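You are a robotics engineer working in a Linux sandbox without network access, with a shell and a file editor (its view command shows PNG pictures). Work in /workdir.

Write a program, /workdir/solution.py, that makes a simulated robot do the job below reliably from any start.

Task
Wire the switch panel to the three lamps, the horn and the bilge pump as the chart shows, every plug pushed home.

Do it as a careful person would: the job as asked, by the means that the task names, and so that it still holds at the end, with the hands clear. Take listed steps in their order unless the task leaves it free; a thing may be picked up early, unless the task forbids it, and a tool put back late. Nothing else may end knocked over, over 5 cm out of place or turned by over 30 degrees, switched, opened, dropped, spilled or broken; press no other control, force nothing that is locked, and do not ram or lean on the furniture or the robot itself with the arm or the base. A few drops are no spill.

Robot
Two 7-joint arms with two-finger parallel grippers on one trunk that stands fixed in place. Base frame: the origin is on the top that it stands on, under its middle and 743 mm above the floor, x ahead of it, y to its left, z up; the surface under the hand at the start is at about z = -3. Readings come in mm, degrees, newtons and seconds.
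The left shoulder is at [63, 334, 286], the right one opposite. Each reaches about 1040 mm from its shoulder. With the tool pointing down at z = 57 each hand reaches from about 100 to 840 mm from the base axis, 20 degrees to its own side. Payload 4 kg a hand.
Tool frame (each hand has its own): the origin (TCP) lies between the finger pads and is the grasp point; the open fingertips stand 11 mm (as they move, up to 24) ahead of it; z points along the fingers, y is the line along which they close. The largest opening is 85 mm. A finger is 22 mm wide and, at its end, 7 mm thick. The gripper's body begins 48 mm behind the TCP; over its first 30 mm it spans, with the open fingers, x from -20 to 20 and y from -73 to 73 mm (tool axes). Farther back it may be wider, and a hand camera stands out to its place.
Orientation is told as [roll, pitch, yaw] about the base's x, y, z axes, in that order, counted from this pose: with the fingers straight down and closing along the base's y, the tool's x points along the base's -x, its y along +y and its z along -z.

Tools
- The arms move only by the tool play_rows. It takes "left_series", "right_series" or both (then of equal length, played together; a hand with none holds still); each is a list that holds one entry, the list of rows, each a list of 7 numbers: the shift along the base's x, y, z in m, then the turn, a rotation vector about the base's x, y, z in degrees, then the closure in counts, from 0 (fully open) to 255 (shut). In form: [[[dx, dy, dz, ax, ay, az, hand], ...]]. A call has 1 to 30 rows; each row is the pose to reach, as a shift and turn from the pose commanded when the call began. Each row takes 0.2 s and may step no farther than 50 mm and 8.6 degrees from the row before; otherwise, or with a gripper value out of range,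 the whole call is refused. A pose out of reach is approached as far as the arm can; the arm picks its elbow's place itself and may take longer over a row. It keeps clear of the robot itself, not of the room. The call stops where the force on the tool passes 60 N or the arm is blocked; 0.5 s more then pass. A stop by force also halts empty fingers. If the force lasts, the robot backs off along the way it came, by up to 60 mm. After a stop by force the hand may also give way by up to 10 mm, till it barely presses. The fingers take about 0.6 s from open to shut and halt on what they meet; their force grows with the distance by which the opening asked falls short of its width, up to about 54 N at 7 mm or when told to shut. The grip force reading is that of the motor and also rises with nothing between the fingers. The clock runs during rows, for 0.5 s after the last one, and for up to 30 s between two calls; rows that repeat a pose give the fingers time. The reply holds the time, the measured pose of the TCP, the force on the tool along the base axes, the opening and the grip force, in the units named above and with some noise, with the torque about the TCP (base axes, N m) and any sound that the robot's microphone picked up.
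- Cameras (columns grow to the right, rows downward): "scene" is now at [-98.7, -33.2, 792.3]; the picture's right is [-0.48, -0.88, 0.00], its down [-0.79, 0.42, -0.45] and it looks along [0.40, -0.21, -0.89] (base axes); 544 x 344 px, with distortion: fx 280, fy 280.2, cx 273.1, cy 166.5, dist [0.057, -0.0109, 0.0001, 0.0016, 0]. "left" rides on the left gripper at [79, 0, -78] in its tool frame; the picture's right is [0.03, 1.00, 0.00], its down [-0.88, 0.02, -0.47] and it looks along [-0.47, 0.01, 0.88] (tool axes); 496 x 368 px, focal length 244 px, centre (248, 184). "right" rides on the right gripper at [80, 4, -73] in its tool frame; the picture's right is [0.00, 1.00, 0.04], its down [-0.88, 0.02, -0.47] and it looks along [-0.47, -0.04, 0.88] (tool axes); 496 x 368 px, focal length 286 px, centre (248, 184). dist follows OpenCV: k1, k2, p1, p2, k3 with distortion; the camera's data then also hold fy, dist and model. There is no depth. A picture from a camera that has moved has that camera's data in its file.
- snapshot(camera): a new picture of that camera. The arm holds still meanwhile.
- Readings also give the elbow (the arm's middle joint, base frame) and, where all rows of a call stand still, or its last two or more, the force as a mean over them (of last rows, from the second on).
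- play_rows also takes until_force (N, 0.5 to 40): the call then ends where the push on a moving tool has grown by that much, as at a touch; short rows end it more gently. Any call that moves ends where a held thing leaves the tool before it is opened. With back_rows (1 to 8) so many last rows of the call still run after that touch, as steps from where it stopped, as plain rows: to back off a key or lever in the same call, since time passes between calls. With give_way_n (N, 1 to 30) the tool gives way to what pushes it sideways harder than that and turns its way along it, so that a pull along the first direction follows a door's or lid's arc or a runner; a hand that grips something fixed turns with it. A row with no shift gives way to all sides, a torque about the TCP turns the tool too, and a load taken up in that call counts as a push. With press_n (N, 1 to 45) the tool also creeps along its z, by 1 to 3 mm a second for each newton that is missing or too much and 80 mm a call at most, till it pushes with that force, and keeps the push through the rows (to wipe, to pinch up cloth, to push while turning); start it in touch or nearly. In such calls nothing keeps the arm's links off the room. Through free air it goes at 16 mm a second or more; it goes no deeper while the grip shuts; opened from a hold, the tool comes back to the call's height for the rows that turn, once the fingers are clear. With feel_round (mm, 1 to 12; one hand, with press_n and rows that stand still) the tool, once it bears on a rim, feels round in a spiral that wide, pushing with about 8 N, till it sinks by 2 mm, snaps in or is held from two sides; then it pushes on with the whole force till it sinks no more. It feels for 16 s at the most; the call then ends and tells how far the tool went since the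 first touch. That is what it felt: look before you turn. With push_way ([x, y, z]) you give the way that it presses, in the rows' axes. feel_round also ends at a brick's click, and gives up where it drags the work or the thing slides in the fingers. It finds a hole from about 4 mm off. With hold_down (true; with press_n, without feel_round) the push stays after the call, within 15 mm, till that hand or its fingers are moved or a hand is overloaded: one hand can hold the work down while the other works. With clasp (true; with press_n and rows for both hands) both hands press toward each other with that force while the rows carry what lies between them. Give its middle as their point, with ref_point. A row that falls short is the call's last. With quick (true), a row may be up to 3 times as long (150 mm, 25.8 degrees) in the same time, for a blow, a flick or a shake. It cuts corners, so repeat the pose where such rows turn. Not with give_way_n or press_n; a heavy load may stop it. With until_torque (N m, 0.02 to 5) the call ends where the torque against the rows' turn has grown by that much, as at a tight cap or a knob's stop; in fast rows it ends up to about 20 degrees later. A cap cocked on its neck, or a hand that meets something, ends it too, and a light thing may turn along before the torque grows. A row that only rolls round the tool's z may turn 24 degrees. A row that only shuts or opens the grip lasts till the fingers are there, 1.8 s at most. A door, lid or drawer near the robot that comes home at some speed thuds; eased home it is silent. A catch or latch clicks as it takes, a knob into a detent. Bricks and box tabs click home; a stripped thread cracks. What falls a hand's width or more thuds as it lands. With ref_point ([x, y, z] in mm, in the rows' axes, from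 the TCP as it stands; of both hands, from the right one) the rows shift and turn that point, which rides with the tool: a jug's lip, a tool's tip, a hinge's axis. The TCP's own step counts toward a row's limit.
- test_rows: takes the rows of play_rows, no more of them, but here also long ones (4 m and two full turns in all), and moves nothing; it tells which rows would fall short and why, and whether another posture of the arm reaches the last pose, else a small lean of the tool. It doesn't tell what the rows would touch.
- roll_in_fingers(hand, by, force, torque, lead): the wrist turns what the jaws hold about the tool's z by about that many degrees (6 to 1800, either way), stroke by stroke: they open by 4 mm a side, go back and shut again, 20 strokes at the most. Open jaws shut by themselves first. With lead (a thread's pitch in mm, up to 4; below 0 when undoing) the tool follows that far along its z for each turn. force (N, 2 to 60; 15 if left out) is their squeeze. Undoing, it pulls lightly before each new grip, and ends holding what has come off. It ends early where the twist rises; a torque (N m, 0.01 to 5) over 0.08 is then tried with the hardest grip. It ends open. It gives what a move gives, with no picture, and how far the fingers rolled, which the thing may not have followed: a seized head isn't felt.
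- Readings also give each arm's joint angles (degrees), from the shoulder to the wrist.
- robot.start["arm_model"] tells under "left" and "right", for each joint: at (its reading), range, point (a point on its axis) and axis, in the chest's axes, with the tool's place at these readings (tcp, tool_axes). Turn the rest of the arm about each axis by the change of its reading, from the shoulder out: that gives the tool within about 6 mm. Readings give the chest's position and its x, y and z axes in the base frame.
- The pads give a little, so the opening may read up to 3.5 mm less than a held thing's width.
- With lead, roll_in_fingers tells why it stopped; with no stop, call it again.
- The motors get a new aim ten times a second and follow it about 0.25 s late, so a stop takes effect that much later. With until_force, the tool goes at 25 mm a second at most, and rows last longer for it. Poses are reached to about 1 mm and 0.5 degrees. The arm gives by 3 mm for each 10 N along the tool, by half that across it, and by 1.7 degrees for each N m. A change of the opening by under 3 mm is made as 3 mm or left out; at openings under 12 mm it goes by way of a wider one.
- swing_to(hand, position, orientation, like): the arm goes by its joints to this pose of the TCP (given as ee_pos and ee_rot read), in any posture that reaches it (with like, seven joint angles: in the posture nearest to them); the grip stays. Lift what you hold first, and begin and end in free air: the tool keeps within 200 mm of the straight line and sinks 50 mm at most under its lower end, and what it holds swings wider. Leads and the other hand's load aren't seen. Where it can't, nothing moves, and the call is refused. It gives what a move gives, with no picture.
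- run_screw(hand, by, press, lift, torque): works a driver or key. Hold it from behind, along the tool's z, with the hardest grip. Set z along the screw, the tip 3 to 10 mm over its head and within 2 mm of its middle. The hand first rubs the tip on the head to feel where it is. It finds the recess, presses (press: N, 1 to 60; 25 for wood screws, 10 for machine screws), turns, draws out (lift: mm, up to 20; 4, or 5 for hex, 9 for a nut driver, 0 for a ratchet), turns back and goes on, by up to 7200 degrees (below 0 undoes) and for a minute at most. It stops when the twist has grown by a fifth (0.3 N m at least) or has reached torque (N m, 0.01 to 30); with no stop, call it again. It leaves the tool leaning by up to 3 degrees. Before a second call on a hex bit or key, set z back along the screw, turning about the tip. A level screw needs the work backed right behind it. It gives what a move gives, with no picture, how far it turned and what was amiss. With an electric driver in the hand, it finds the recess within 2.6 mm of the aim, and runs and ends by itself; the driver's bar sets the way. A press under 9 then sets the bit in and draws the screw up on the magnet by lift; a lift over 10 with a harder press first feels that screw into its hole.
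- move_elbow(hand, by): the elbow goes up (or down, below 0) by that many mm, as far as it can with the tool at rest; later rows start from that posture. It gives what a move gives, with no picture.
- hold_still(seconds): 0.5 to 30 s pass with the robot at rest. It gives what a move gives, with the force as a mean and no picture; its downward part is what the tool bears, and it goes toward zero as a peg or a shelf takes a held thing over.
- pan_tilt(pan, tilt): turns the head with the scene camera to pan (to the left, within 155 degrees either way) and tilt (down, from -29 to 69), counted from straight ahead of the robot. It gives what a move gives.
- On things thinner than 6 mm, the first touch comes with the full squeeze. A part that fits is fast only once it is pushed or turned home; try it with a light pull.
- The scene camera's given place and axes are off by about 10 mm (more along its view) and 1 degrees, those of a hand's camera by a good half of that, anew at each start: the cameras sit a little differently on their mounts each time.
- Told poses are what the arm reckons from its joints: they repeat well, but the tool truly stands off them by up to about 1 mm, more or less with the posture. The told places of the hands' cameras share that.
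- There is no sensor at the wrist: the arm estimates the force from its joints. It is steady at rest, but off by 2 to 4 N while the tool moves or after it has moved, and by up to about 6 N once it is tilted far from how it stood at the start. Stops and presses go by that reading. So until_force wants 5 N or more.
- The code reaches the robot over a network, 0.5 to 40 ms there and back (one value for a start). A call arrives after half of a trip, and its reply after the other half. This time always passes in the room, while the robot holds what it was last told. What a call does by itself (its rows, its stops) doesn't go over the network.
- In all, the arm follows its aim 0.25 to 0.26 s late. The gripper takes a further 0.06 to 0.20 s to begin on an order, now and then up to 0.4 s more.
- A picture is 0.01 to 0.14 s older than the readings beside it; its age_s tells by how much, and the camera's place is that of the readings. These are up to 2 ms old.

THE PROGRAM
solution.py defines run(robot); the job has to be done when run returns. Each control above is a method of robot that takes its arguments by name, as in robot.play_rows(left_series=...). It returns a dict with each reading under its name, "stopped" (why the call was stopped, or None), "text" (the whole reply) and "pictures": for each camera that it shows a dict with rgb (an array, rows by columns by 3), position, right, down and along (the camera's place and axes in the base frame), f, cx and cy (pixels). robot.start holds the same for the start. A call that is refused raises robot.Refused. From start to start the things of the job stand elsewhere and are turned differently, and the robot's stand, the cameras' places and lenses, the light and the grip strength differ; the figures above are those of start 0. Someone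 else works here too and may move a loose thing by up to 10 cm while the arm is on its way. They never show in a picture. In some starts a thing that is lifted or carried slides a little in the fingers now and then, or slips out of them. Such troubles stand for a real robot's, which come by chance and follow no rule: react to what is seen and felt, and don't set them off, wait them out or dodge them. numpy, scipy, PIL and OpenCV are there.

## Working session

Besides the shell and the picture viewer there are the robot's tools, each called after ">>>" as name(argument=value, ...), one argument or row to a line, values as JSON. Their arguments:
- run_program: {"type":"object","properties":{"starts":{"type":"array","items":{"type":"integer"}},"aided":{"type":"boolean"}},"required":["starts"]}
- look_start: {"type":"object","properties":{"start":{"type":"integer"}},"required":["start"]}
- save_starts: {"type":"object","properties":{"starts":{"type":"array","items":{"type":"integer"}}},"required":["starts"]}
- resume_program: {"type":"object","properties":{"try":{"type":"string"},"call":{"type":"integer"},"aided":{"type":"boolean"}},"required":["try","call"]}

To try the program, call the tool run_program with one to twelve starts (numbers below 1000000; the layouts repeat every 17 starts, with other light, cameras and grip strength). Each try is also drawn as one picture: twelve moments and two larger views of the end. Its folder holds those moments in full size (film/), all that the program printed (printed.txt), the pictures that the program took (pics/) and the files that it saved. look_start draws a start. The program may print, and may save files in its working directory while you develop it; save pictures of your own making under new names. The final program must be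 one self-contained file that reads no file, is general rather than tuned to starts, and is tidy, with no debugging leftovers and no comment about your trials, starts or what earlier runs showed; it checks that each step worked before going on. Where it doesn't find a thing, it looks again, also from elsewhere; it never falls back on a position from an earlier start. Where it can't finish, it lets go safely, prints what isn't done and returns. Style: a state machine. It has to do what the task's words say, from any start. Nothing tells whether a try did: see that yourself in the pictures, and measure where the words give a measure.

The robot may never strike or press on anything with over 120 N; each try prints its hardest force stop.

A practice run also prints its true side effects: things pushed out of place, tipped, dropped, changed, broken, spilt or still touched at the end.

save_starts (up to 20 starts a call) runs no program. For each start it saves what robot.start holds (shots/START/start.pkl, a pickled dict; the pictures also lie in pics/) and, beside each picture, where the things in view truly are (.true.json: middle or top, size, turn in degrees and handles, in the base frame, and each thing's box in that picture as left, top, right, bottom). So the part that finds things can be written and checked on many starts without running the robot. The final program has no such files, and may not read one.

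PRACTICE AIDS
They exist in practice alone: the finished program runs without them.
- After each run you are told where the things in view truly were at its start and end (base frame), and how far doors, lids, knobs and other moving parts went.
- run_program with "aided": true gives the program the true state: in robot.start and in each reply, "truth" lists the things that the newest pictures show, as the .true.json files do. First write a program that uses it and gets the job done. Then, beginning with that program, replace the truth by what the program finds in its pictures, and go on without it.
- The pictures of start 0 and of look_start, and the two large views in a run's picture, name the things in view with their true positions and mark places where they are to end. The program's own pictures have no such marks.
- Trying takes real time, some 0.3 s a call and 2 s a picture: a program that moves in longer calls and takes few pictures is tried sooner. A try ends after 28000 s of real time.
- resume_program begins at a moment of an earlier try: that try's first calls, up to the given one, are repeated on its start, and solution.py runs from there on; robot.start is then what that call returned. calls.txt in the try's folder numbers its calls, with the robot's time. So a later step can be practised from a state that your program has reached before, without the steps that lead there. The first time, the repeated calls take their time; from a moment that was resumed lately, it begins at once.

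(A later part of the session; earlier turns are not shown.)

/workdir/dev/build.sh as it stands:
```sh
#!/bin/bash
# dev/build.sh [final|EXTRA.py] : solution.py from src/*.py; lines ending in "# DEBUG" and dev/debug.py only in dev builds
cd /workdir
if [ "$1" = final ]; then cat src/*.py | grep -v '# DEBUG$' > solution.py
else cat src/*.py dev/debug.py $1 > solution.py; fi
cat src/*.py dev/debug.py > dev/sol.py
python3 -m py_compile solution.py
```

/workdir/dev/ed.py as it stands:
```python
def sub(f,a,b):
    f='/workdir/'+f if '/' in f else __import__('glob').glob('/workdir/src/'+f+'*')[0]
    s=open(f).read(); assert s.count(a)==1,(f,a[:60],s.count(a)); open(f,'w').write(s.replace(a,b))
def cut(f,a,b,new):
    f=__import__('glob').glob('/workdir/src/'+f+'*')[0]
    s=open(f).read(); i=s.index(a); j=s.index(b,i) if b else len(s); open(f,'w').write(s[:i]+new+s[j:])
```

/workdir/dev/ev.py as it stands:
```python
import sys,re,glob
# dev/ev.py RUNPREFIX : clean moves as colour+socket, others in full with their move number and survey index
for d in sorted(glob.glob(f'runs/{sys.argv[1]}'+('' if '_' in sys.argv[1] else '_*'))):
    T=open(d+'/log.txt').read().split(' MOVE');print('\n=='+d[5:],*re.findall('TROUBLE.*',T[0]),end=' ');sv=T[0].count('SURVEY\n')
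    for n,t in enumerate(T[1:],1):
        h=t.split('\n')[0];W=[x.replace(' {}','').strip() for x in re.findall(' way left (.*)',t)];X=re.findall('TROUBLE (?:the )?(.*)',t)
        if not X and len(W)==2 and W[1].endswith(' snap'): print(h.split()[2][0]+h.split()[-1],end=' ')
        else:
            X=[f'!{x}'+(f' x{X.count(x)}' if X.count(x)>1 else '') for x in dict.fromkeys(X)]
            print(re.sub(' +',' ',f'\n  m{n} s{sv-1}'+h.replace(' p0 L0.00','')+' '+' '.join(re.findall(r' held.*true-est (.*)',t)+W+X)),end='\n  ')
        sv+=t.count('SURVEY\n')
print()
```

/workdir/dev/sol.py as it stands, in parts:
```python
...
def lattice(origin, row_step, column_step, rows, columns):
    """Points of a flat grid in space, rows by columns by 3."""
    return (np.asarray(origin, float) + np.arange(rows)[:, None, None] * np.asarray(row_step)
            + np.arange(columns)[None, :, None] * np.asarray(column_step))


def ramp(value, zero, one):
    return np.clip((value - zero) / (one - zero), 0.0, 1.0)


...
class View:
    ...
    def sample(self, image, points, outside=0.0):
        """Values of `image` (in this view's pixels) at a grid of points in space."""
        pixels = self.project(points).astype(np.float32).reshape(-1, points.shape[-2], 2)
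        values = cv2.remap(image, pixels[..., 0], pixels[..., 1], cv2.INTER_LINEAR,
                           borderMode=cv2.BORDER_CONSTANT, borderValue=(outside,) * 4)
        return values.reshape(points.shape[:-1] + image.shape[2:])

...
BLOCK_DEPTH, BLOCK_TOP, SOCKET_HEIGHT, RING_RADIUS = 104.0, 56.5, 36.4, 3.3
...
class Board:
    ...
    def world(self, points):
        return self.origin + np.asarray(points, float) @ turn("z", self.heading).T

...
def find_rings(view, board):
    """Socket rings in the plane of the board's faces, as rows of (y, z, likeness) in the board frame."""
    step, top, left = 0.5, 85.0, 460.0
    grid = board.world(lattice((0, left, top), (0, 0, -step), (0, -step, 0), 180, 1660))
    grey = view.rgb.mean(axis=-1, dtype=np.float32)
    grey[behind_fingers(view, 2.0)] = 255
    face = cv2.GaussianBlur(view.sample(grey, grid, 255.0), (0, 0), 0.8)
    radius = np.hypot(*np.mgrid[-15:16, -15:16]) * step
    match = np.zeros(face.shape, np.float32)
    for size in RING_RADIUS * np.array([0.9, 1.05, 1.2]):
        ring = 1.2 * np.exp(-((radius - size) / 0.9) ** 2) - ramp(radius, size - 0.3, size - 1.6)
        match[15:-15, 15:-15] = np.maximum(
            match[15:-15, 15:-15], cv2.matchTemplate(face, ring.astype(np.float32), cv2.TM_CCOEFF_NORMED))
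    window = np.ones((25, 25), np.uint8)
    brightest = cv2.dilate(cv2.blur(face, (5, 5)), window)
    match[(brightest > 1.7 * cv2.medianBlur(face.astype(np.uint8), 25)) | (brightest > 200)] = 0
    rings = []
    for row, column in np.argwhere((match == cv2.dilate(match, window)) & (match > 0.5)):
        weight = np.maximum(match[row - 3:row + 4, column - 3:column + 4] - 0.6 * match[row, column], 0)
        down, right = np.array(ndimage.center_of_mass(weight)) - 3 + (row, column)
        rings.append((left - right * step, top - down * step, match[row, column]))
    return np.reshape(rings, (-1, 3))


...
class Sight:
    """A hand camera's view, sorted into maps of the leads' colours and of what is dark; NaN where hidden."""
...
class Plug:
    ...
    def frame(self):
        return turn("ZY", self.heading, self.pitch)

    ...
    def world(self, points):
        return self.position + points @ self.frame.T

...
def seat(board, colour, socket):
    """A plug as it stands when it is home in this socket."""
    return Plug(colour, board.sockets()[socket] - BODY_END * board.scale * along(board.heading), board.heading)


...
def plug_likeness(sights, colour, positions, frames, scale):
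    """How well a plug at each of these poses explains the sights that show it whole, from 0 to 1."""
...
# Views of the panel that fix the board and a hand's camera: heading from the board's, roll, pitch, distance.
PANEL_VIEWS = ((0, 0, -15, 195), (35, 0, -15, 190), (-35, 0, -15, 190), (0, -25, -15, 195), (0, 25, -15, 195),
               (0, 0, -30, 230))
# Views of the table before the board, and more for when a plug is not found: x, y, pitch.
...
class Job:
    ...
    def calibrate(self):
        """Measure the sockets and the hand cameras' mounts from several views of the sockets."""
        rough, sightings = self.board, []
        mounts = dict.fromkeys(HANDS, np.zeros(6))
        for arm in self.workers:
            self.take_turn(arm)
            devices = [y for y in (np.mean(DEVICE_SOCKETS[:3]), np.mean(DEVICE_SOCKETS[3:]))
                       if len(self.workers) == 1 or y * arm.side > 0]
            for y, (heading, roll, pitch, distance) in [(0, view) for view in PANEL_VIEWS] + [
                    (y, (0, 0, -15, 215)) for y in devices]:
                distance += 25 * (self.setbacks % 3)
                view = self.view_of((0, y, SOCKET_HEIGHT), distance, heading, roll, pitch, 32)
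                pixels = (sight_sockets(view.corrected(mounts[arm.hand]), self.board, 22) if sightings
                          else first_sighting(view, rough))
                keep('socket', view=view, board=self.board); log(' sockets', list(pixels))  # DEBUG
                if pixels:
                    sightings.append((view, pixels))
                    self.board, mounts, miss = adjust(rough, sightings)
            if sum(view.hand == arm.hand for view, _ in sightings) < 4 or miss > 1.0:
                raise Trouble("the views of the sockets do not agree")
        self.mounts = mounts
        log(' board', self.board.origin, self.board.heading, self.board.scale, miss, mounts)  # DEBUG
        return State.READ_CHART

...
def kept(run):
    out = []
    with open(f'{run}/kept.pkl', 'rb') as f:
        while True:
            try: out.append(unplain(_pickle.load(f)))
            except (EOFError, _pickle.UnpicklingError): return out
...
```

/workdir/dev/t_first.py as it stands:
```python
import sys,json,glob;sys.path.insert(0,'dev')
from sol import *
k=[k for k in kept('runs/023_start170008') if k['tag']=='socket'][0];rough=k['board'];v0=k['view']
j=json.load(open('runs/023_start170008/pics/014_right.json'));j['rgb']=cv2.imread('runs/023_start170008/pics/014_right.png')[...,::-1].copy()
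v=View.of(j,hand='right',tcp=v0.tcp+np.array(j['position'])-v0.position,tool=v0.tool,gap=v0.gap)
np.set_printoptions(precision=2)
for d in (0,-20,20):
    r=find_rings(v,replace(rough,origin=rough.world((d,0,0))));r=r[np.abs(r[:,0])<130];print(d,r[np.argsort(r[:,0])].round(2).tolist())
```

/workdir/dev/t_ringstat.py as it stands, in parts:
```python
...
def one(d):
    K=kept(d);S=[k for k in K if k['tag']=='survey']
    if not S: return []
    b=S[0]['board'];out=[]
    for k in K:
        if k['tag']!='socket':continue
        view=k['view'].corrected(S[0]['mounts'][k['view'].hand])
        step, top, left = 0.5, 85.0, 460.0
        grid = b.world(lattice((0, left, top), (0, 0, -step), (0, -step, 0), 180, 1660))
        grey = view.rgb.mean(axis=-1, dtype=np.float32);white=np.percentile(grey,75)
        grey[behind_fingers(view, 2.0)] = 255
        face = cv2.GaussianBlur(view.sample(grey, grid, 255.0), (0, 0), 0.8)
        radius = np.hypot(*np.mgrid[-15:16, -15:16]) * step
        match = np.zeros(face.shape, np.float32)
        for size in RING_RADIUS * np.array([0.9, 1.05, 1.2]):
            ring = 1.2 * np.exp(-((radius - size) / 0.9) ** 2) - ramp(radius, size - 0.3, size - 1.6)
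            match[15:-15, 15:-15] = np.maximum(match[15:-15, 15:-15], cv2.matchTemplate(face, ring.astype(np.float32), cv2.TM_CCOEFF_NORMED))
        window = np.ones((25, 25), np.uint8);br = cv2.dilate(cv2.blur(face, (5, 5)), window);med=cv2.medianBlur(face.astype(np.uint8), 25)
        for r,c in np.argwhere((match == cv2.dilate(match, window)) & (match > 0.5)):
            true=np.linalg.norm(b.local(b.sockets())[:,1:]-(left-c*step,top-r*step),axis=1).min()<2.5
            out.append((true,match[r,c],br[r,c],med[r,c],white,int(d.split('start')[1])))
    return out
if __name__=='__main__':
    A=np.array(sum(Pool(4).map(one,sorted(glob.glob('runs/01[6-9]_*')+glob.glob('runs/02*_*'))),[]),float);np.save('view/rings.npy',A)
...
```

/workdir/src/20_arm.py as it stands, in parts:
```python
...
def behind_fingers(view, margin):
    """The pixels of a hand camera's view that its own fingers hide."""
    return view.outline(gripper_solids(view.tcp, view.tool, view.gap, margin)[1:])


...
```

```bash
cd /workdir && sed -i "s|    K=kept(d);|    K=kept(d) if os.path.exists(d+'/kept.pkl') else [];|" dev/t_ringstat.py && python3 dev/t_ringstat.py 2>&1 | tail -16
```

```text
1 2370
 match [0.53 0.75 0.91 0.95 0.97 0.97]
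 ratio [1.16 1.21 1.29 1.41 1.52 1.57]
 share [0.1  0.14 0.19 0.27 0.31 0.35]
 med/white [0.28 0.33 0.39 0.47 0.49 0.53]
0 176
 match [0.5  0.51 0.57 0.61 0.62 0.68]
 ratio [1.28 1.72 2.12 2.5  2.63 2.74]
 share [0.31 0.85 1.31 2.01 3.06 3.85]
 med/white [0.33 0.39 0.55 0.7  0.77 0.84]
now true 2370 false 16
2.2 true 2370 false 108
2.2,.6 true 2307 false 5
dark true 2370 false 3
dark.6 true 2307 false 2
```

```bash
cd /workdir && python3 - <<'EOF'
import sys; sys.path.insert(0,'dev')
from ed import *
sub('35','''    grey[behind_fingers(view, 2.0)] = 255
''','''    light = np.percentile(grey, 75)
    grey[behind_fingers(view, 2.0)] = 255
''')
sub('35','''    match[(brightest > 1.7 * cv2.medianBlur(face.astype(np.uint8), 25)) | (brightest > 200)] = 0
''','''    match[brightest > 0.6 * light + 0.4 * np.minimum(cv2.medianBlur(face.astype(np.uint8), 25), light)] = 0  # Lettering.
''')
EOF
dev/build.sh; python3 dev/t_first.py
```

```text
0 [[-32.0, 42.2, 0.91], [14.44, 42.36, 0.88], [107.05, 42.58, 0.9]]
-20 [[-27.48, 60.08, 0.93], [12.46, 60.21, 0.89], [92.03, 60.44, 0.92]]
20 [[-36.52, 24.32, 0.9], [16.43, 24.53, 0.88], [122.06, 24.74, 0.88]]
```

```bash
cd /workdir && cat >> dev/t_first.py <<'EOF'
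b=rough;view=v;step, top, left = 0.5, 85.0, 460.0
grid = b.world(lattice((0, left, top), (0, 0, -step), (0, -step, 0), 180, 1660))
grey = view.rgb.mean(axis=-1, dtype=np.float32);white=np.percentile(grey,75)
grey[behind_fingers(view, 2.0)] = 255
face = cv2.GaussianBlur(view.sample(grey, grid, 255.0), (0, 0), 0.8)
radius = np.hypot(*np.mgrid[-15:16, -15:16]) * step
print(RING_RADIUS,white)
for f in (0.75,0.9,1.05,1.2,1.35):
    size=RING_RADIUS*f;ring = 1.2 * np.exp(-((radius - size) / 0.9) ** 2) - ramp(radius, size - 0.3, size - 1.6)
    m=np.pad(cv2.matchTemplate(face, ring.astype(np.float32), cv2.TM_CCOEFF_NORMED),15)
    print(f,[round(float(m[75:95,int((460-y)*2)-10:int((460-y)*2)+10].max()),2) for y in (-78,-32,14,61,107)])
cv2.imwrite('view/sv.png',cv2.resize(np.clip(face[30:140,670:1120]*2,0,255).astype(np.uint8),None,fx=2,fy=2))
EOF
python3 dev/t_first.py | tail -6
```

```text
3.3 165.66667
0.75 [0.14, 0.5, 0.52, 0.13, 0.54]
0.9 [0.13, 0.86, 0.87, 0.13, 0.89]
1.05 [0.16, 0.91, 0.88, 0.15, 0.9]
1.2 [0.16, 0.6, 0.55, 0.13, 0.56]
1.35 [0.13, 0.25, 0.19, 0.16, 0.19]
```

View /workdir/view/sv.png

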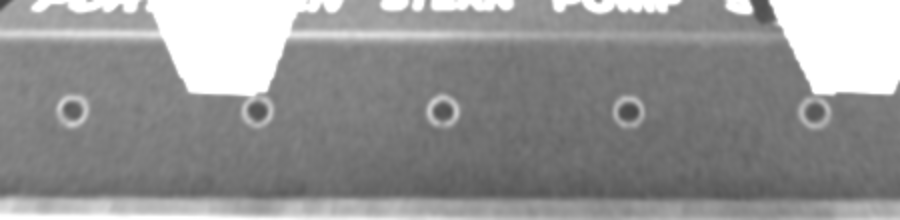

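```bash
cd /workdir && python3 - <<'EOF'
import sys; sys.path.insert(0,'dev')
from ed import *
sub('70','''PANEL_VIEWS = ((0, 0, -15, 195), (35, 0, -15, 190), (-35, 0, -15, 190), (0, -25, -15, 195), (0, 25, -15, 195),
               (0, 0, -30, 230))''','''PANEL_VIEWS = ((0, 0, -20, 200), (35, 0, -20, 195), (-35, 0, -20, 195), (0, -25, -20, 200), (0, 25, -20, 200),
               (0, 0, -35, 235))''')
sub('70','(y, (0, 0, -15, 215))','(y, (0, 0, -20, 220))')
sub('70','distance, heading, roll, pitch, 32)','distance, heading, roll, pitch, 27)')
EOF
grep -ho "'heard': [^}]*" runs/01[5-9]*/log.txt runs/02*/log.txt | cut -c1-60 | sed "s/, 'the.*//" | sort | uniq -c | sort -rn | head; for f in $(grep -l "'heard': '[^']*pop" runs/01[5-9]*/log.txt runs/02*/log.txt); do echo $f $(awk '/^ MOVE/{m++} /^[A-Z_]+$/{s=$0} /heard.*pop/&&/#/{printf "m%d:%s ", m, s}' $f); done; python3 dev/ev.py 023 | grep -v '^ *$' | sed -n '/start170008/,/start17014/p;/start6807/,/start850004/p;/start510010/,/start680002/p' | cut -c1-130 | sed 's/ L0\.[0-9]*//g; s/ a-\?[0-9]* g[0-9]* r-\?[0-9]* p-\?[0-9]*//'
```

```text
    426 'heard': 'snap'
      6 'heard': 'thud'
      4 'heard': 'pop'
runs/016_start7/log.txt m9:RECOVER m19:LAY_DOWN
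runs/021_start181/log.txt m11:LAY_DOWN
runs/021_start186/log.txt m14:LAY_DOWN
==023_start170008 TROUBLE the panel's sockets are not where they were expected 
 m1 s0 4.4 l y(-61,364,8 h12 p0) w15 c0.5 -> y(-126,436,8 h15) 
 m2 s1 3.3 r y(-82,310,8 h-10 p0) w15 c0.9 -> y(-174,324,8 h-15) 
  r5 r0 y1 y6 
 m7 s6 4.2 r g(-33,-16,8 h-8 p0) w15 c0.6 -> g(-206,12,8 h-15) 
 m8 s7 4.3 r g(-161,-4,8 h20 p0) w15 c1.0 -> g(-222,-52,8 h15) 
  w7 w2 b3 b8 
 m13 s12 5.0 r g(-176,52,2 h34) w7 c0.7 -> g(-226,29,2 h34) 
 m14 s13 1.1 l g(-190,51,8 h39 p0) w15 c1.1 -> 9 7.9 4.8 4.8 4.8 1.1 snap
  g4 
==023_start17014 
==023_start510010 
 m1 s0 4.1 l w(-84,-101,8 h-16 p0) w16 c0.6 -> w(-222,-100,8 h-15) 
 m2 s1 3.8 l w(-133,-30,8 h-15 p0) w16 c0.6 -> w(-198,12,8 h-15) 
  b3 b8 g9 
 m6 s5 -5.0 r g(-194,-18,11 h89 p2) w16 c1.0 -> 4 3.8 3.7 4.0 4.0 3.5 !green plug did not snap home
  g4 
 m8 s7 3.9 r r(-156,143,8 h-36 p0) w16 c0.6 -> r(-206,140,8 h-30) 
 m9 s8 3.3 r r(-127,172,8 h-35 p0) w16 c0.6 -> r(-206,252,8 h-30) 
  w7 w2 
 m12 s11 0.8 r y(-52,286,8 h18 p-2) w16 c0.8 -> 1 !fingers met something on the way down
  y1 y6 
 m15 s14 4.9 l r(-158,221,2 h-40) w7 c0.5 -> r(-243,143,2 h-40) 
 m16 s15 5.5 l r(-244,112,2 h-3) w7 c0.6 -> r(-288,145,2 h-3) 
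  r5 r0 
==023_start680002 
==023_start6807 
 m1 s0 3.9 l y(-117,336,7 h7 p0) w15 c0.5 -> y(-174,332,7 h0) 
 m2 s1 2.9 l y(-121,277,8 h9 p-1) w15 c0.5 -> y(-174,276,7 h15) 
  r5 r0 
 m5 s4 3.9 l g(-146,65,7 h27 p0) w15 c0.6 -> g(-206,68,7 h30) 
 m6 s5 4.1 l g(-97,13,7 h22 p0) w15 c0.6 -> g(-222,-28,7 h15) 
 m7 s6 4.8 l w(-137,-116,7 h-29 p0) w15 c0.8 -> w(-262,-116,7 h-30) 
  w7 w2 b3 b8 
 m12 s11 5.0 l y(-151,253,2 h17) w7 c0.5 -> y(-231,157,2 h17) 
 m13 s12 5.0 l g(-175,46,2 h26) w7 c0.6 -> g(-249,33,2 h26) 
 m14 s13 5.0 l g(-148,6,2 h51) w7 c0.6 -> g(-246,-12,2 h51) 
  g9 g4 
 m17 s16 7.1 r y(-179,82,2 h-11) w7 c0.6 -> y(-312,58,2 h-11) 
 m18 s17 6.3 r y(-209,78,2 h47) w7 c0.6 -> y(-278,66,2 h47) 
  y1 y6 
==023_start850004 
```

```bash
cd /workdir && dev/build.sh && cat > dev/t_stand.py <<'EOF'
import sys,glob;sys.path.insert(0,'dev')
from sol import *
from multiprocessing import Pool
def one(d):
    k=[k for k in kept(d) if k['tag']=='survey'][-1];b=k['board'];S=[Sight(v,b) for v in k['views']];o=[]
    for s in sorted(k['filled']):
        p=seat(b,k['filled'][s],s);outs=np.arange(-4,11,.5)
        L=plug_likeness(S,p.colour,p.position-outs[:,None]*p.frame[:,0],np.repeat(p.frame[None],len(outs),0),b.scale);o.append(f'{outs[L.argmax()]:4.1f}/{int(L.max()*10)}')
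    return d[14:]+' '+' '.join(o)
if __name__=='__main__': print(*Pool(4).map(one,sorted(glob.glob('runs/02[23]_*'))),sep='\n')
EOF
python3 dev/t_stand.py
```

```text
190  1.0/7  1.5/7  2.0/9  1.0/7  0.0/8  0.5/8  1.5/8  1.5/8  0.0/7  0.0/8
198  0.0/8  0.5/8  1.5/8  0.0/7 -0.5/8 -0.5/8 -0.5/8  2.0/8 -1.0/8 -0.5/8
199  1.0/8  1.5/7  2.0/8  2.5/7  0.0/8  1.0/5  1.0/8  2.0/8  2.0/7  1.0/8
200 -0.5/8  1.0/7  4.0/8  1.0/8  2.0/8  0.0/8  0.0/8  3.0/9  0.5/8  1.5/8
170008  0.5/7  0.5/7  1.0/8 -0.5/8 -0.5/8 -0.5/7  1.0/8  1.0/8 -0.5/8 -0.5/8
17014  3.0/7  1.0/7  2.0/9  1.0/8  0.5/7 -1.0/6  0.5/8  2.5/9  0.0/5  0.0/7
1705  3.0/6  1.0/7  2.0/8  2.0/7  0.0/8  1.0/7  0.5/7  1.5/9  0.5/6  1.0/6
34000  0.0/8  0.5/6  1.5/8  0.0/8  0.0/9  2.5/8  0.0/8  2.0/8  0.5/8 -1.0/8
340006  2.5/8  1.0/7  3.0/8  5.5/8  2.5/8  0.5/8  0.5/8  3.0/9  2.0/7  2.5/6
51001  0.5/7  1.0/7  2.0/9  0.5/7  2.5/8  0.0/8  1.5/7  2.0/8  1.0/7  2.5/7
510010  0.5/7  1.5/7  2.5/8  2.5/8  0.5/8  0.0/6  0.0/7  1.0/8  4.0/8  1.0/8
680002 -0.5/8  0.0/8  2.0/8  1.5/9 -0.5/8  0.0/7 -1.0/7  2.0/9  0.0/8  0.5/8
6807  1.0/7  0.5/8  2.0/8  1.5/8 -0.5/8  0.0/6  0.5/7  1.5/6  1.5/8  1.0/8
850004  1.0/7  0.5/8  1.0/9  0.0/7  0.0/8  0.5/7  0.0/8  1.0/8 -0.5/8  0.0/8
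85009 -0.5/8  1.5/7  1.5/9  2.0/8 -1.0/8  1.0/7 -0.5/8  2.5/9 -1.0/8 -0.5/8
935016  1.5/8  0.5/7  2.0/9  2.0/7  0.5/7  0.5/6  0.5/7  2.5/7  0.0/7  1.5/6
```

```bash
cd /workdir && wc -l src/* solution.py && cat dev/build.sh
```

```text
    23 src/00_head.py
   133 src/10_geometry.py
   344 src/20_arm.py
   115 src/30_board.py
    82 src/35_sockets.py
   107 src/40_chart.py
   201 src/50_leads.py
   398 src/60_plan.py
   378 src/70_job.py
  1843 solution.py
  3624 total
#!/bin/bash
# dev/build.sh [final|EXTRA.py] : solution.py from src/*.py; lines ending in "# DEBUG" and dev/debug.py only in dev builds
cd /workdir
if [ "$1" = final ]; then cat src/*.py | grep -v '# DEBUG$' > solution.py
else cat src/*.py dev/debug.py $1 > solution.py; fi
cat src/*.py dev/debug.py > dev/sol.py
python3 -m py_compile solution.py
```

```bash
cd /workdir && cat src/70_job*
```

```text
# ---------------------------------------------------------------------------- the job

MOST_SETBACKS, MOST_SURVEYS = 25, 60
MOST_SETBACKS, MOST_SURVEYS = 10, 32  # DEBUG
TRAVEL_HEIGHT, CARRY_HEIGHT, CLEAR_OF_CORDS, STAND_OFF = 115.0, 66.0, 160.0, 17.0
# A plug's way home while its pin is just clear of the face, and once it has sunk into the hole.
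PIN_CLEAR, PIN_SUNK = 13.0, 6.5
# Views of the panel that fix the board and a hand's camera: heading from the board's, roll, pitch, distance.
PANEL_VIEWS = ((0, 0, -20, 200), (35, 0, -20, 195), (-35, 0, -20, 195), (0, -25, -20, 200), (0, 25, -20, 200),
               (0, 0, -35, 235))
# Views of the table before the board, and more for when a plug is not found: x, y, pitch.
TABLE_VIEWS = ((-150, -210, 5), (-150, -40, 25), (-150, 130, 5), (-150, 300, 25))
MORE_VIEWS = ((-170, -330, 25), (-260, -120, 25), (-260, 45, 35), (-260, 210, 25), (-170, 420, 15))


class State(enum.Enum):
    LOCATE = enum.auto()
    CALIBRATE = enum.auto()
    READ_CHART = enum.auto()
    SURVEY = enum.auto()
    GRASP = enum.auto()
    CARRY = enum.auto()
    FIND_HOLE = enum.auto()
    PUSH = enum.auto()
    RELEASE = enum.auto()
    LAY_DOWN = enum.auto()
    RECOVER = enum.auto()
    FINISH = enum.auto()
    END = enum.auto()


class Job:
    """The state machine: each state's method does its step, checks it and returns the next state."""

    def __init__(self, robot):
        self.rig = Rig(robot)
        self.arms = [Arm(self.rig, hand) for hand in HANDS]
        self.workers, self.arm = [], None
        self.board, self.mounts, self.wiring = None, None, None
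        self.chart_readings, self.snapped, self.filled = [], {}, {}
        self.tried, self.snagged = [], []
        self.planner, self.move, self.hold = None, None, None
        self.straight, self.idle_force = None, None
        self.setbacks, self.surveys, self.last_trouble = 0, 0, None

    def run(self):
        state = State.LOCATE
        while state is not State.END:
            log(state.name)  # DEBUG
            try:
                state = getattr(self, state.name.lower())()
            except Trouble as trouble:
                self.last_trouble = trouble
                log('TROUBLE', trouble)  # DEBUG
                self.setbacks += 1
                if state is State.FINISH:
                    state = State.END
                else:
                    state = State.RECOVER if self.setbacks <= MOST_SETBACKS else State.FINISH
        self.report()

    def report(self):
        unwired = [colour for colour in COLOURS if list(self.filled.values()).count(colour) < 2]
        if unwired:
            print(f"Not wired: {', '.join(unwired)}. Last setback: {self.last_trouble}.")
        else:
            print("All five leads are wired.")

    # ---- helpers

    def height(self, above_table):
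        return self.board.origin[2] + above_table

    def parking(self, arm):
        bearing, distance, height = (35, 340, 350) if arm in self.workers else (-12, 300, 430)
        return Pose(arm.shoulder * (1, 1, 0) + distance * along(bearing * arm.side) + height * UP, 0.0)

    def park(self, arm):
        """Take an arm aside, and back into its working posture if it has left that."""
        if arm in self.workers and arm.strained:
            if arm.position[2] < self.height(250):
                arm.move(arm.pose.at_height(self.height(300)))
            arm.swing(self.parking(arm))
        arm.travel(self.parking(arm), self.height(220))

    def take_turn(self, arm):
        """Give the table to this arm, parking the other one."""
        if self.arm not in (None, arm):
            self.park(self.arm)
        self.arm = arm

    def view_of(self, target, distance, heading, roll, pitch, off_axis):
        """A picture of a place in the board frame, from the hand whose turn it is."""
        pose = self.arm.viewpoint(self.board.world(target), distance, self.board.heading + heading, roll, pitch,
                                  off_axis)
        far = np.linalg.norm(pose.position - self.arm.position) > 120
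        self.arm.travel(pose, self.height(160 if far else 0), FULL_GAP)
        return self.arm.look()

    def sight(self, view, **options):
        return Sight(view.corrected(self.mounts[view.hand]), self.board, **options)

    def look_over_table(self, places):
        aside = 25 * (self.surveys % 3 - 1)
        places = places[::-1] if self.board.local(self.arm.position)[1] > 45 else places
        return [self.sight(self.view_of((x, y + aside, 0), 350, 0, 0, pitch, 17)) for x, y, pitch in places]

    def holding(self):
        return self.hold is not None and (self.move.grip.on_cord or self.arm.gap > self.move.grip.width / 3)

    def pose_for(self, plug, roll=0.0):
        grip = self.move.grip
        return carrying(plug, self.hold, roll, grip.pose.pitch - grip.plug.pitch)

    def home(self):
        return seat(self.board, self.move.grip.plug.colour, self.move.socket)

    def way_home(self):
        return self.home().position - self.arm.position - self.arm.axes @ self.hold

    def press(self, limit, give):
        """Push inward step by step up to a force or the plug's snap, yielding sideways by `give` mm a newton."""
        inward = along(self.board.heading)
        for _ in range(20):
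            force = self.arm.force - self.idle_force
            missing = limit + force @ inward
            if missing < 1 or "snap" in self.rig.sounds or self.way_home() @ inward < -8:
                break
            step = np.clip(missing / 5 + 1.5, 0, 4.5) * inward + give * (force - force @ inward * inward)
            if not self.arm.nudge(step / 2, step, toward=self.straight):
                break

    def draw_along(self, *poses, step=20.0):
        """Carry what is held through the poses, gently; False if its cord holds it back."""
        arrived = all(self.arm.move(pose, step=step, until_force=10) for pose in poses)
        if not self.holding():
            raise Trouble(f"the {self.move.grip.plug.colour} lead slipped out of the fingers")
        if not arrived:
            self.snagged.append(self.move.grip)
        return arrived

    def let_go(self, rise):
        """Open the fingers a little and draw them up out of the leads."""
        self.hold = None
        self.arm.set_gap(max(self.arm.gap + 9, 14))
        self.arm.withdraw(rise)

    # ---- states

    def locate(self):
        """Find the board from the head, and put the arms that can work at it into their working posture."""
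        for target in (None, (450, 0, 0), (400, -250, 0), (400, 250, 0), (650, -50, 0)):
            if target:
                self.rig.turn_head(np.array(target, float))
            self.board = find_board(self.rig.look_from_head(), self.rig.readings)
            if self.board:
                break
        else:
            for arm in self.arms:
                arm.go(self.parking(arm))
            raise Trouble("the board is not in view")
        self.workers = [arm for arm in reversed(self.arms) if self.board.local(arm.shoulder)[0] < 0]
        for arm in sorted(self.arms, key=lambda arm: -arm.side * arm.position[1]):
            self.park(arm)
        self.arm = None
        self.rig.turn_head(self.board.world((0, 45, 0)))
        self.board = replace(find_board(self.rig.look_from_head(), self.rig.readings) or self.board, scale=1.0)
        return State.CALIBRATE

    def calibrate(self):
        """Measure the sockets and the hand cameras' mounts from several views of the sockets."""
        rough, sightings = self.board, []
        mounts = dict.fromkeys(HANDS, np.zeros(6))
        for arm in self.workers:
            self.take_turn(arm)
            devices = [y for y in (np.mean(DEVICE_SOCKETS[:3]), np.mean(DEVICE_SOCKETS[3:]))
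                       if len(self.workers) == 1 or y * arm.side > 0]
            for y, (heading, roll, pitch, distance) in [(0, view) for view in PANEL_VIEWS] + [
                    (y, (0, 0, -20, 220)) for y in devices]:
                distance += 25 * (self.setbacks % 3)
                view = self.view_of((0, y, SOCKET_HEIGHT), distance, heading, roll, pitch, 27)
                pixels = (sight_sockets(view.corrected(mounts[arm.hand]), self.board, 22) if sightings
                          else first_sighting(view, rough))
                keep('socket', view=view, board=self.board); log(' sockets', list(pixels))  # DEBUG
                if pixels:
                    sightings.append((view, pixels))
                    self.board, mounts, miss = adjust(rough, sightings)
            if sum(view.hand == arm.hand for view, _ in sightings) < 4 or miss > 1.0:
                raise Trouble("the views of the sockets do not agree")
        self.mounts = mounts
        log(' board', self.board.origin, self.board.heading, self.board.scale, miss, mounts)  # DEBUG
        return State.READ_CHART

    def read_chart(self):
        """Read which lead joins which two sockets, until two looks from different places agree."""
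        self.take_turn(self.workers[-1 - self.setbacks // 3 % len(self.workers)])
        looks = len(self.chart_readings) + self.setbacks
        aside = (looks + 1) % 3 - 1
        views = [self.view_of((13, y + 20 * aside, BLOCK_TOP), 260, 0, 0, 0, 15) for y in (-240, 0, 285)]
        views.append(self.view_of(CHART_NAMES + (0, 50 * aside - 20, 0), 370 + 15 * (looks % 5), 0, 0, -32, 14))
        *labels, chart = [view.corrected(self.mounts[view.hand]) for view in views]
        keep('chart', view=chart, labels=labels, board=self.board)  # DEBUG
        wiring = wiring_from(read_chart(chart, self.board), read_labels(labels, self.board))
        log(' wiring', wiring, DEBUG['likeness'].max(0).round(2).tolist())  # DEBUG
        if wiring not in self.chart_readings:
            self.chart_readings.append(wiring)
            return State.READ_CHART
        self.wiring = wiring
        return State.SURVEY

    def survey(self):
        """See which plugs are home and where the others lie, and choose the next move."""
        self.move = None
        self.surveys += 1
        sights = self.look_over_table(TABLE_VIEWS)
        self.filled = {socket: colour for socket, colour in self.snapped.items()
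                       if not is_missing(sights, seat(self.board, colour, socket))}
        if len(self.filled) == 2 * len(COLOURS) or self.surveys > MOST_SURVEYS:
            keep_survey(self, sights)  # DEBUG
            return State.FINISH
        seated = [seat(self.board, colour, socket) for socket, colour in self.filled.items()]
        survey = Survey(sights, self.board, seated)
        if len(survey.plugs + seated) < 2 * len(COLOURS):
            survey = Survey(sights + self.look_over_table(MORE_VIEWS), self.board, seated)
        keep_survey(self, survey.sights)  # DEBUG
        self.planner = Planner(survey, self.workers, self.wiring, self.filled, self.tried, self.snagged)
        self.move = self.planner.next_move(self.arm)
        if self.move is None:
            self.take_turn(self.workers[self.surveys % len(self.workers)])
            raise Trouble("no loose plug can be taken")
        log_move(self)  # DEBUG
        return State.GRASP

    def grasp(self):
        """Look again from close above, then take the plug or cord."""
        grip, arm = self.move.grip, self.move.grip.arm
        self.take_turn(arm)
        arm.travel(grip.pose.shifted(-HOVER * grip.pose.axes[:, 2]), self.height(TRAVEL_HEIGHT), grip.gap)
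        arm.mind_elbow()
        sight = self.sight(arm.look(), hidden_value=0.0)
        keep('close', view=sight.view)  # DEBUG
        plug = (fit_cord(sight, grip.plug) if grip.on_cord
                else fit_plug([sight] + self.planner.survey.sights, self.board, grip.plug))
        log_fit(self, plug)  # DEBUG
        if plug.likeness < 0.5 or np.linalg.norm(plug.position - grip.plug.position) > 5:
            raise Trouble(f"the {plug.colour} lead is not where it was seen")
        pose = replace(grip.pose.shifted(plug.position - grip.plug.position), heading=plug.heading,
                       pitch=grip.pose.pitch + plug.pitch - grip.plug.pitch)
        grip = self.move.grip = replace(grip, plug=plug, pose=pose)
        arm.go(grip.pose.shifted(-(HOVER - 8) * grip.pose.axes[:, 2]))
        arm.move(grip.pose, step=5.0, until_force=7)
        if np.linalg.norm(arm.position - grip.pose.position) > 3:
            raise Trouble("the fingers met something on the way down")
        arm.set_gap(0)
        # A plug that lies on an edge is held across its diagonal, and a cord all but vanishes in the pads.
        if arm.gap > 1.5 * grip.width or arm.gap < 0.85 * grip.width and not grip.on_cord:
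            raise Trouble(f"the fingers closed to {arm.gap:.1f} mm, not on the {grip.plug.colour} lead alone")
        self.hold = (grip.plug.position - arm.position) @ arm.axes * (1, 0, 1) + SETTLING
        self.snapped = {socket: colour for socket, colour in self.snapped.items()
                        if socket != self.move.socket and not sits_in(self.board, grip.plug, socket)}
        return State.LAY_DOWN if self.move.socket is None else State.CARRY

    def carry(self):
        """Bring the plug before its socket, over the other leads."""
        home = self.home()
        inward, start = along(home.heading), self.arm.pose
        roll = roll_at(self.arm, self.board, home, self.hold, self.pose_for(home).pitch)
        if roll is None:
            raise Trouble("the socket is out of reach with this hold")
        self.rig.sounds, self.straight, self.idle_force = "", start.axes, self.arm.force
        if sits_in(self.board, self.move.grip.plug, self.move.socket):
            return State.PUSH
        before = self.pose_for(home, roll).shifted(-STAND_OFF * inward)
        self.straight = before.axes
        height = self.height(CARRY_HEIGHT + GRIP_DEPTH)
        back = min(-75 - self.board.local(start.position)[0], 0) * inward
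        way = [start.at_height(height), start.at_height(height).shifted(back),
               before.at_height(height).shifted(-45 * inward), before.at_height(height), before]
        if not self.draw_along(*way):
            raise Trouble("the cord holds the plug back")
        log_held(self, self.sight(self.arm.look(), hidden_value=0.0))  # DEBUG
        return State.FIND_HOLE

    def find_hole(self):
        """Line the pin up, set it on the socket's rim and circle with it so that it settles in the middle."""
        arm, inward, left = self.arm, along(self.board.heading), along(self.board.heading + 90)
        for _ in range(3):
            miss = self.way_home() - PIN_CLEAR * inward
            if np.linalg.norm(np.cross(miss, inward)) < 0.3 and abs(miss @ inward) < 2:
                break
            arm.nudge(miss, toward=self.straight)
        self.idle_force = arm.force
        self.press(6, 0.0)
        arm.nudge(*[min(1.5 + angle / 300, 3.4) * along(angle)[:2] @ (left, UP) for angle in range(0, 860, 36)],
                  np.zeros(3))
        log(' way left', round(self.way_home() @ inward, 1), {})  # DEBUG
        return State.PUSH

    def push(self):
        """Push the plug till it snaps home: straight, then after feeling round, then leaning in case it lies askew."""
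        arm, inward, straight = self.arm, along(self.board.heading), self.straight
        for attempt, lean in enumerate((0, 0, -5, -10, 5)):
            outside = self.way_home() @ inward > PIN_SUNK
            if outside and attempt > 1 or not self.holding():
                break
            if attempt == 1:
                if not outside:
                    continue
                arm.feel_round(inward)
                log(' way left', 'felt', {})  # DEBUG
            self.straight = straight @ turn("y", lean)
            if attempt:
                arm.pivot(self.board.sockets()[self.move.socket], self.straight)
            self.press(46, 0.2)
            arm.relax()
            log(' way left', round(self.way_home() @ inward, 1), self.rig.sounds)  # DEBUG
            if "snap" in self.rig.sounds:
                log(' hole', -self.way_home() @ turn("z", self.board.heading))  # DEBUG
                return State.RELEASE
        raise Trouble(f"the {self.move.grip.plug.colour} plug did not snap home")

    def release(self):
        """Let go of the plug that is home."""
        self.snapped[self.move.socket] = self.filled[self.move.socket] = self.move.grip.plug.colour
        self.let_go(HOVER)
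        return State.SURVEY

    def lay_down(self):
        """Leave what is held at a free place on the table."""
        grip, arm = self.move.grip, self.arm
        place = self.pose_for(self.move.place).shifted(2 * UP)
        if grip.on_cord:
            way = [arm.pose.shifted(6 * UP), place.shifted(4 * UP)]
        else:
            back = min(-50 - self.board.local(arm.position)[0], 0) * along(self.board.heading)
            if back.any():
                arm.move(arm.pose.shifted(back), step=5.0, until_force=40)
            height = self.height(CARRY_HEIGHT + GRIP_DEPTH)
            way = [arm.pose.at_height(height), place.at_height(height), place]
        arrived = self.draw_along(*way, step=20.0 if grip.on_cord else 2.5)
        self.tried.append(grip)
        self.let_go(HOVER if arrived else CLEAR_OF_CORDS)
        return State.SURVEY

    def recover(self):
        """Free the hand after a setback and take the job up again where it stands."""
        if self.mounts is None:
            return State.LOCATE
        if self.wiring is None:
            return State.READ_CHART
        if self.move and self.holding() and self.move.socket is not None:
            grip = self.move.grip
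            held_back = bool(self.snagged) and self.snagged[-1] is grip
            self.move = not held_back and self.planner.setting_aside(grip) or Move(0.0, grip, place=grip.plug)
            return State.LAY_DOWN
        if self.move:
            self.tried.append(self.move.grip)
        self.move = None
        if self.arm.asked_gap == 0 or self.arm.position[2] < self.height(70):
            self.let_go(CLEAR_OF_CORDS if self.hold is not None else HOVER)
        if self.arm.strained:
            self.park(self.arm)
        return State.SURVEY

    def finish(self):
        """Let go of anything held and take the hands clear."""
        if self.arm:
            if self.arm.asked_gap == 0:
                self.let_go(CLEAR_OF_CORDS)
            self.take_turn(None)
        return State.END


def run(robot):
    DEBUG['live'] = True  # DEBUG
    Job(robot).run()
```

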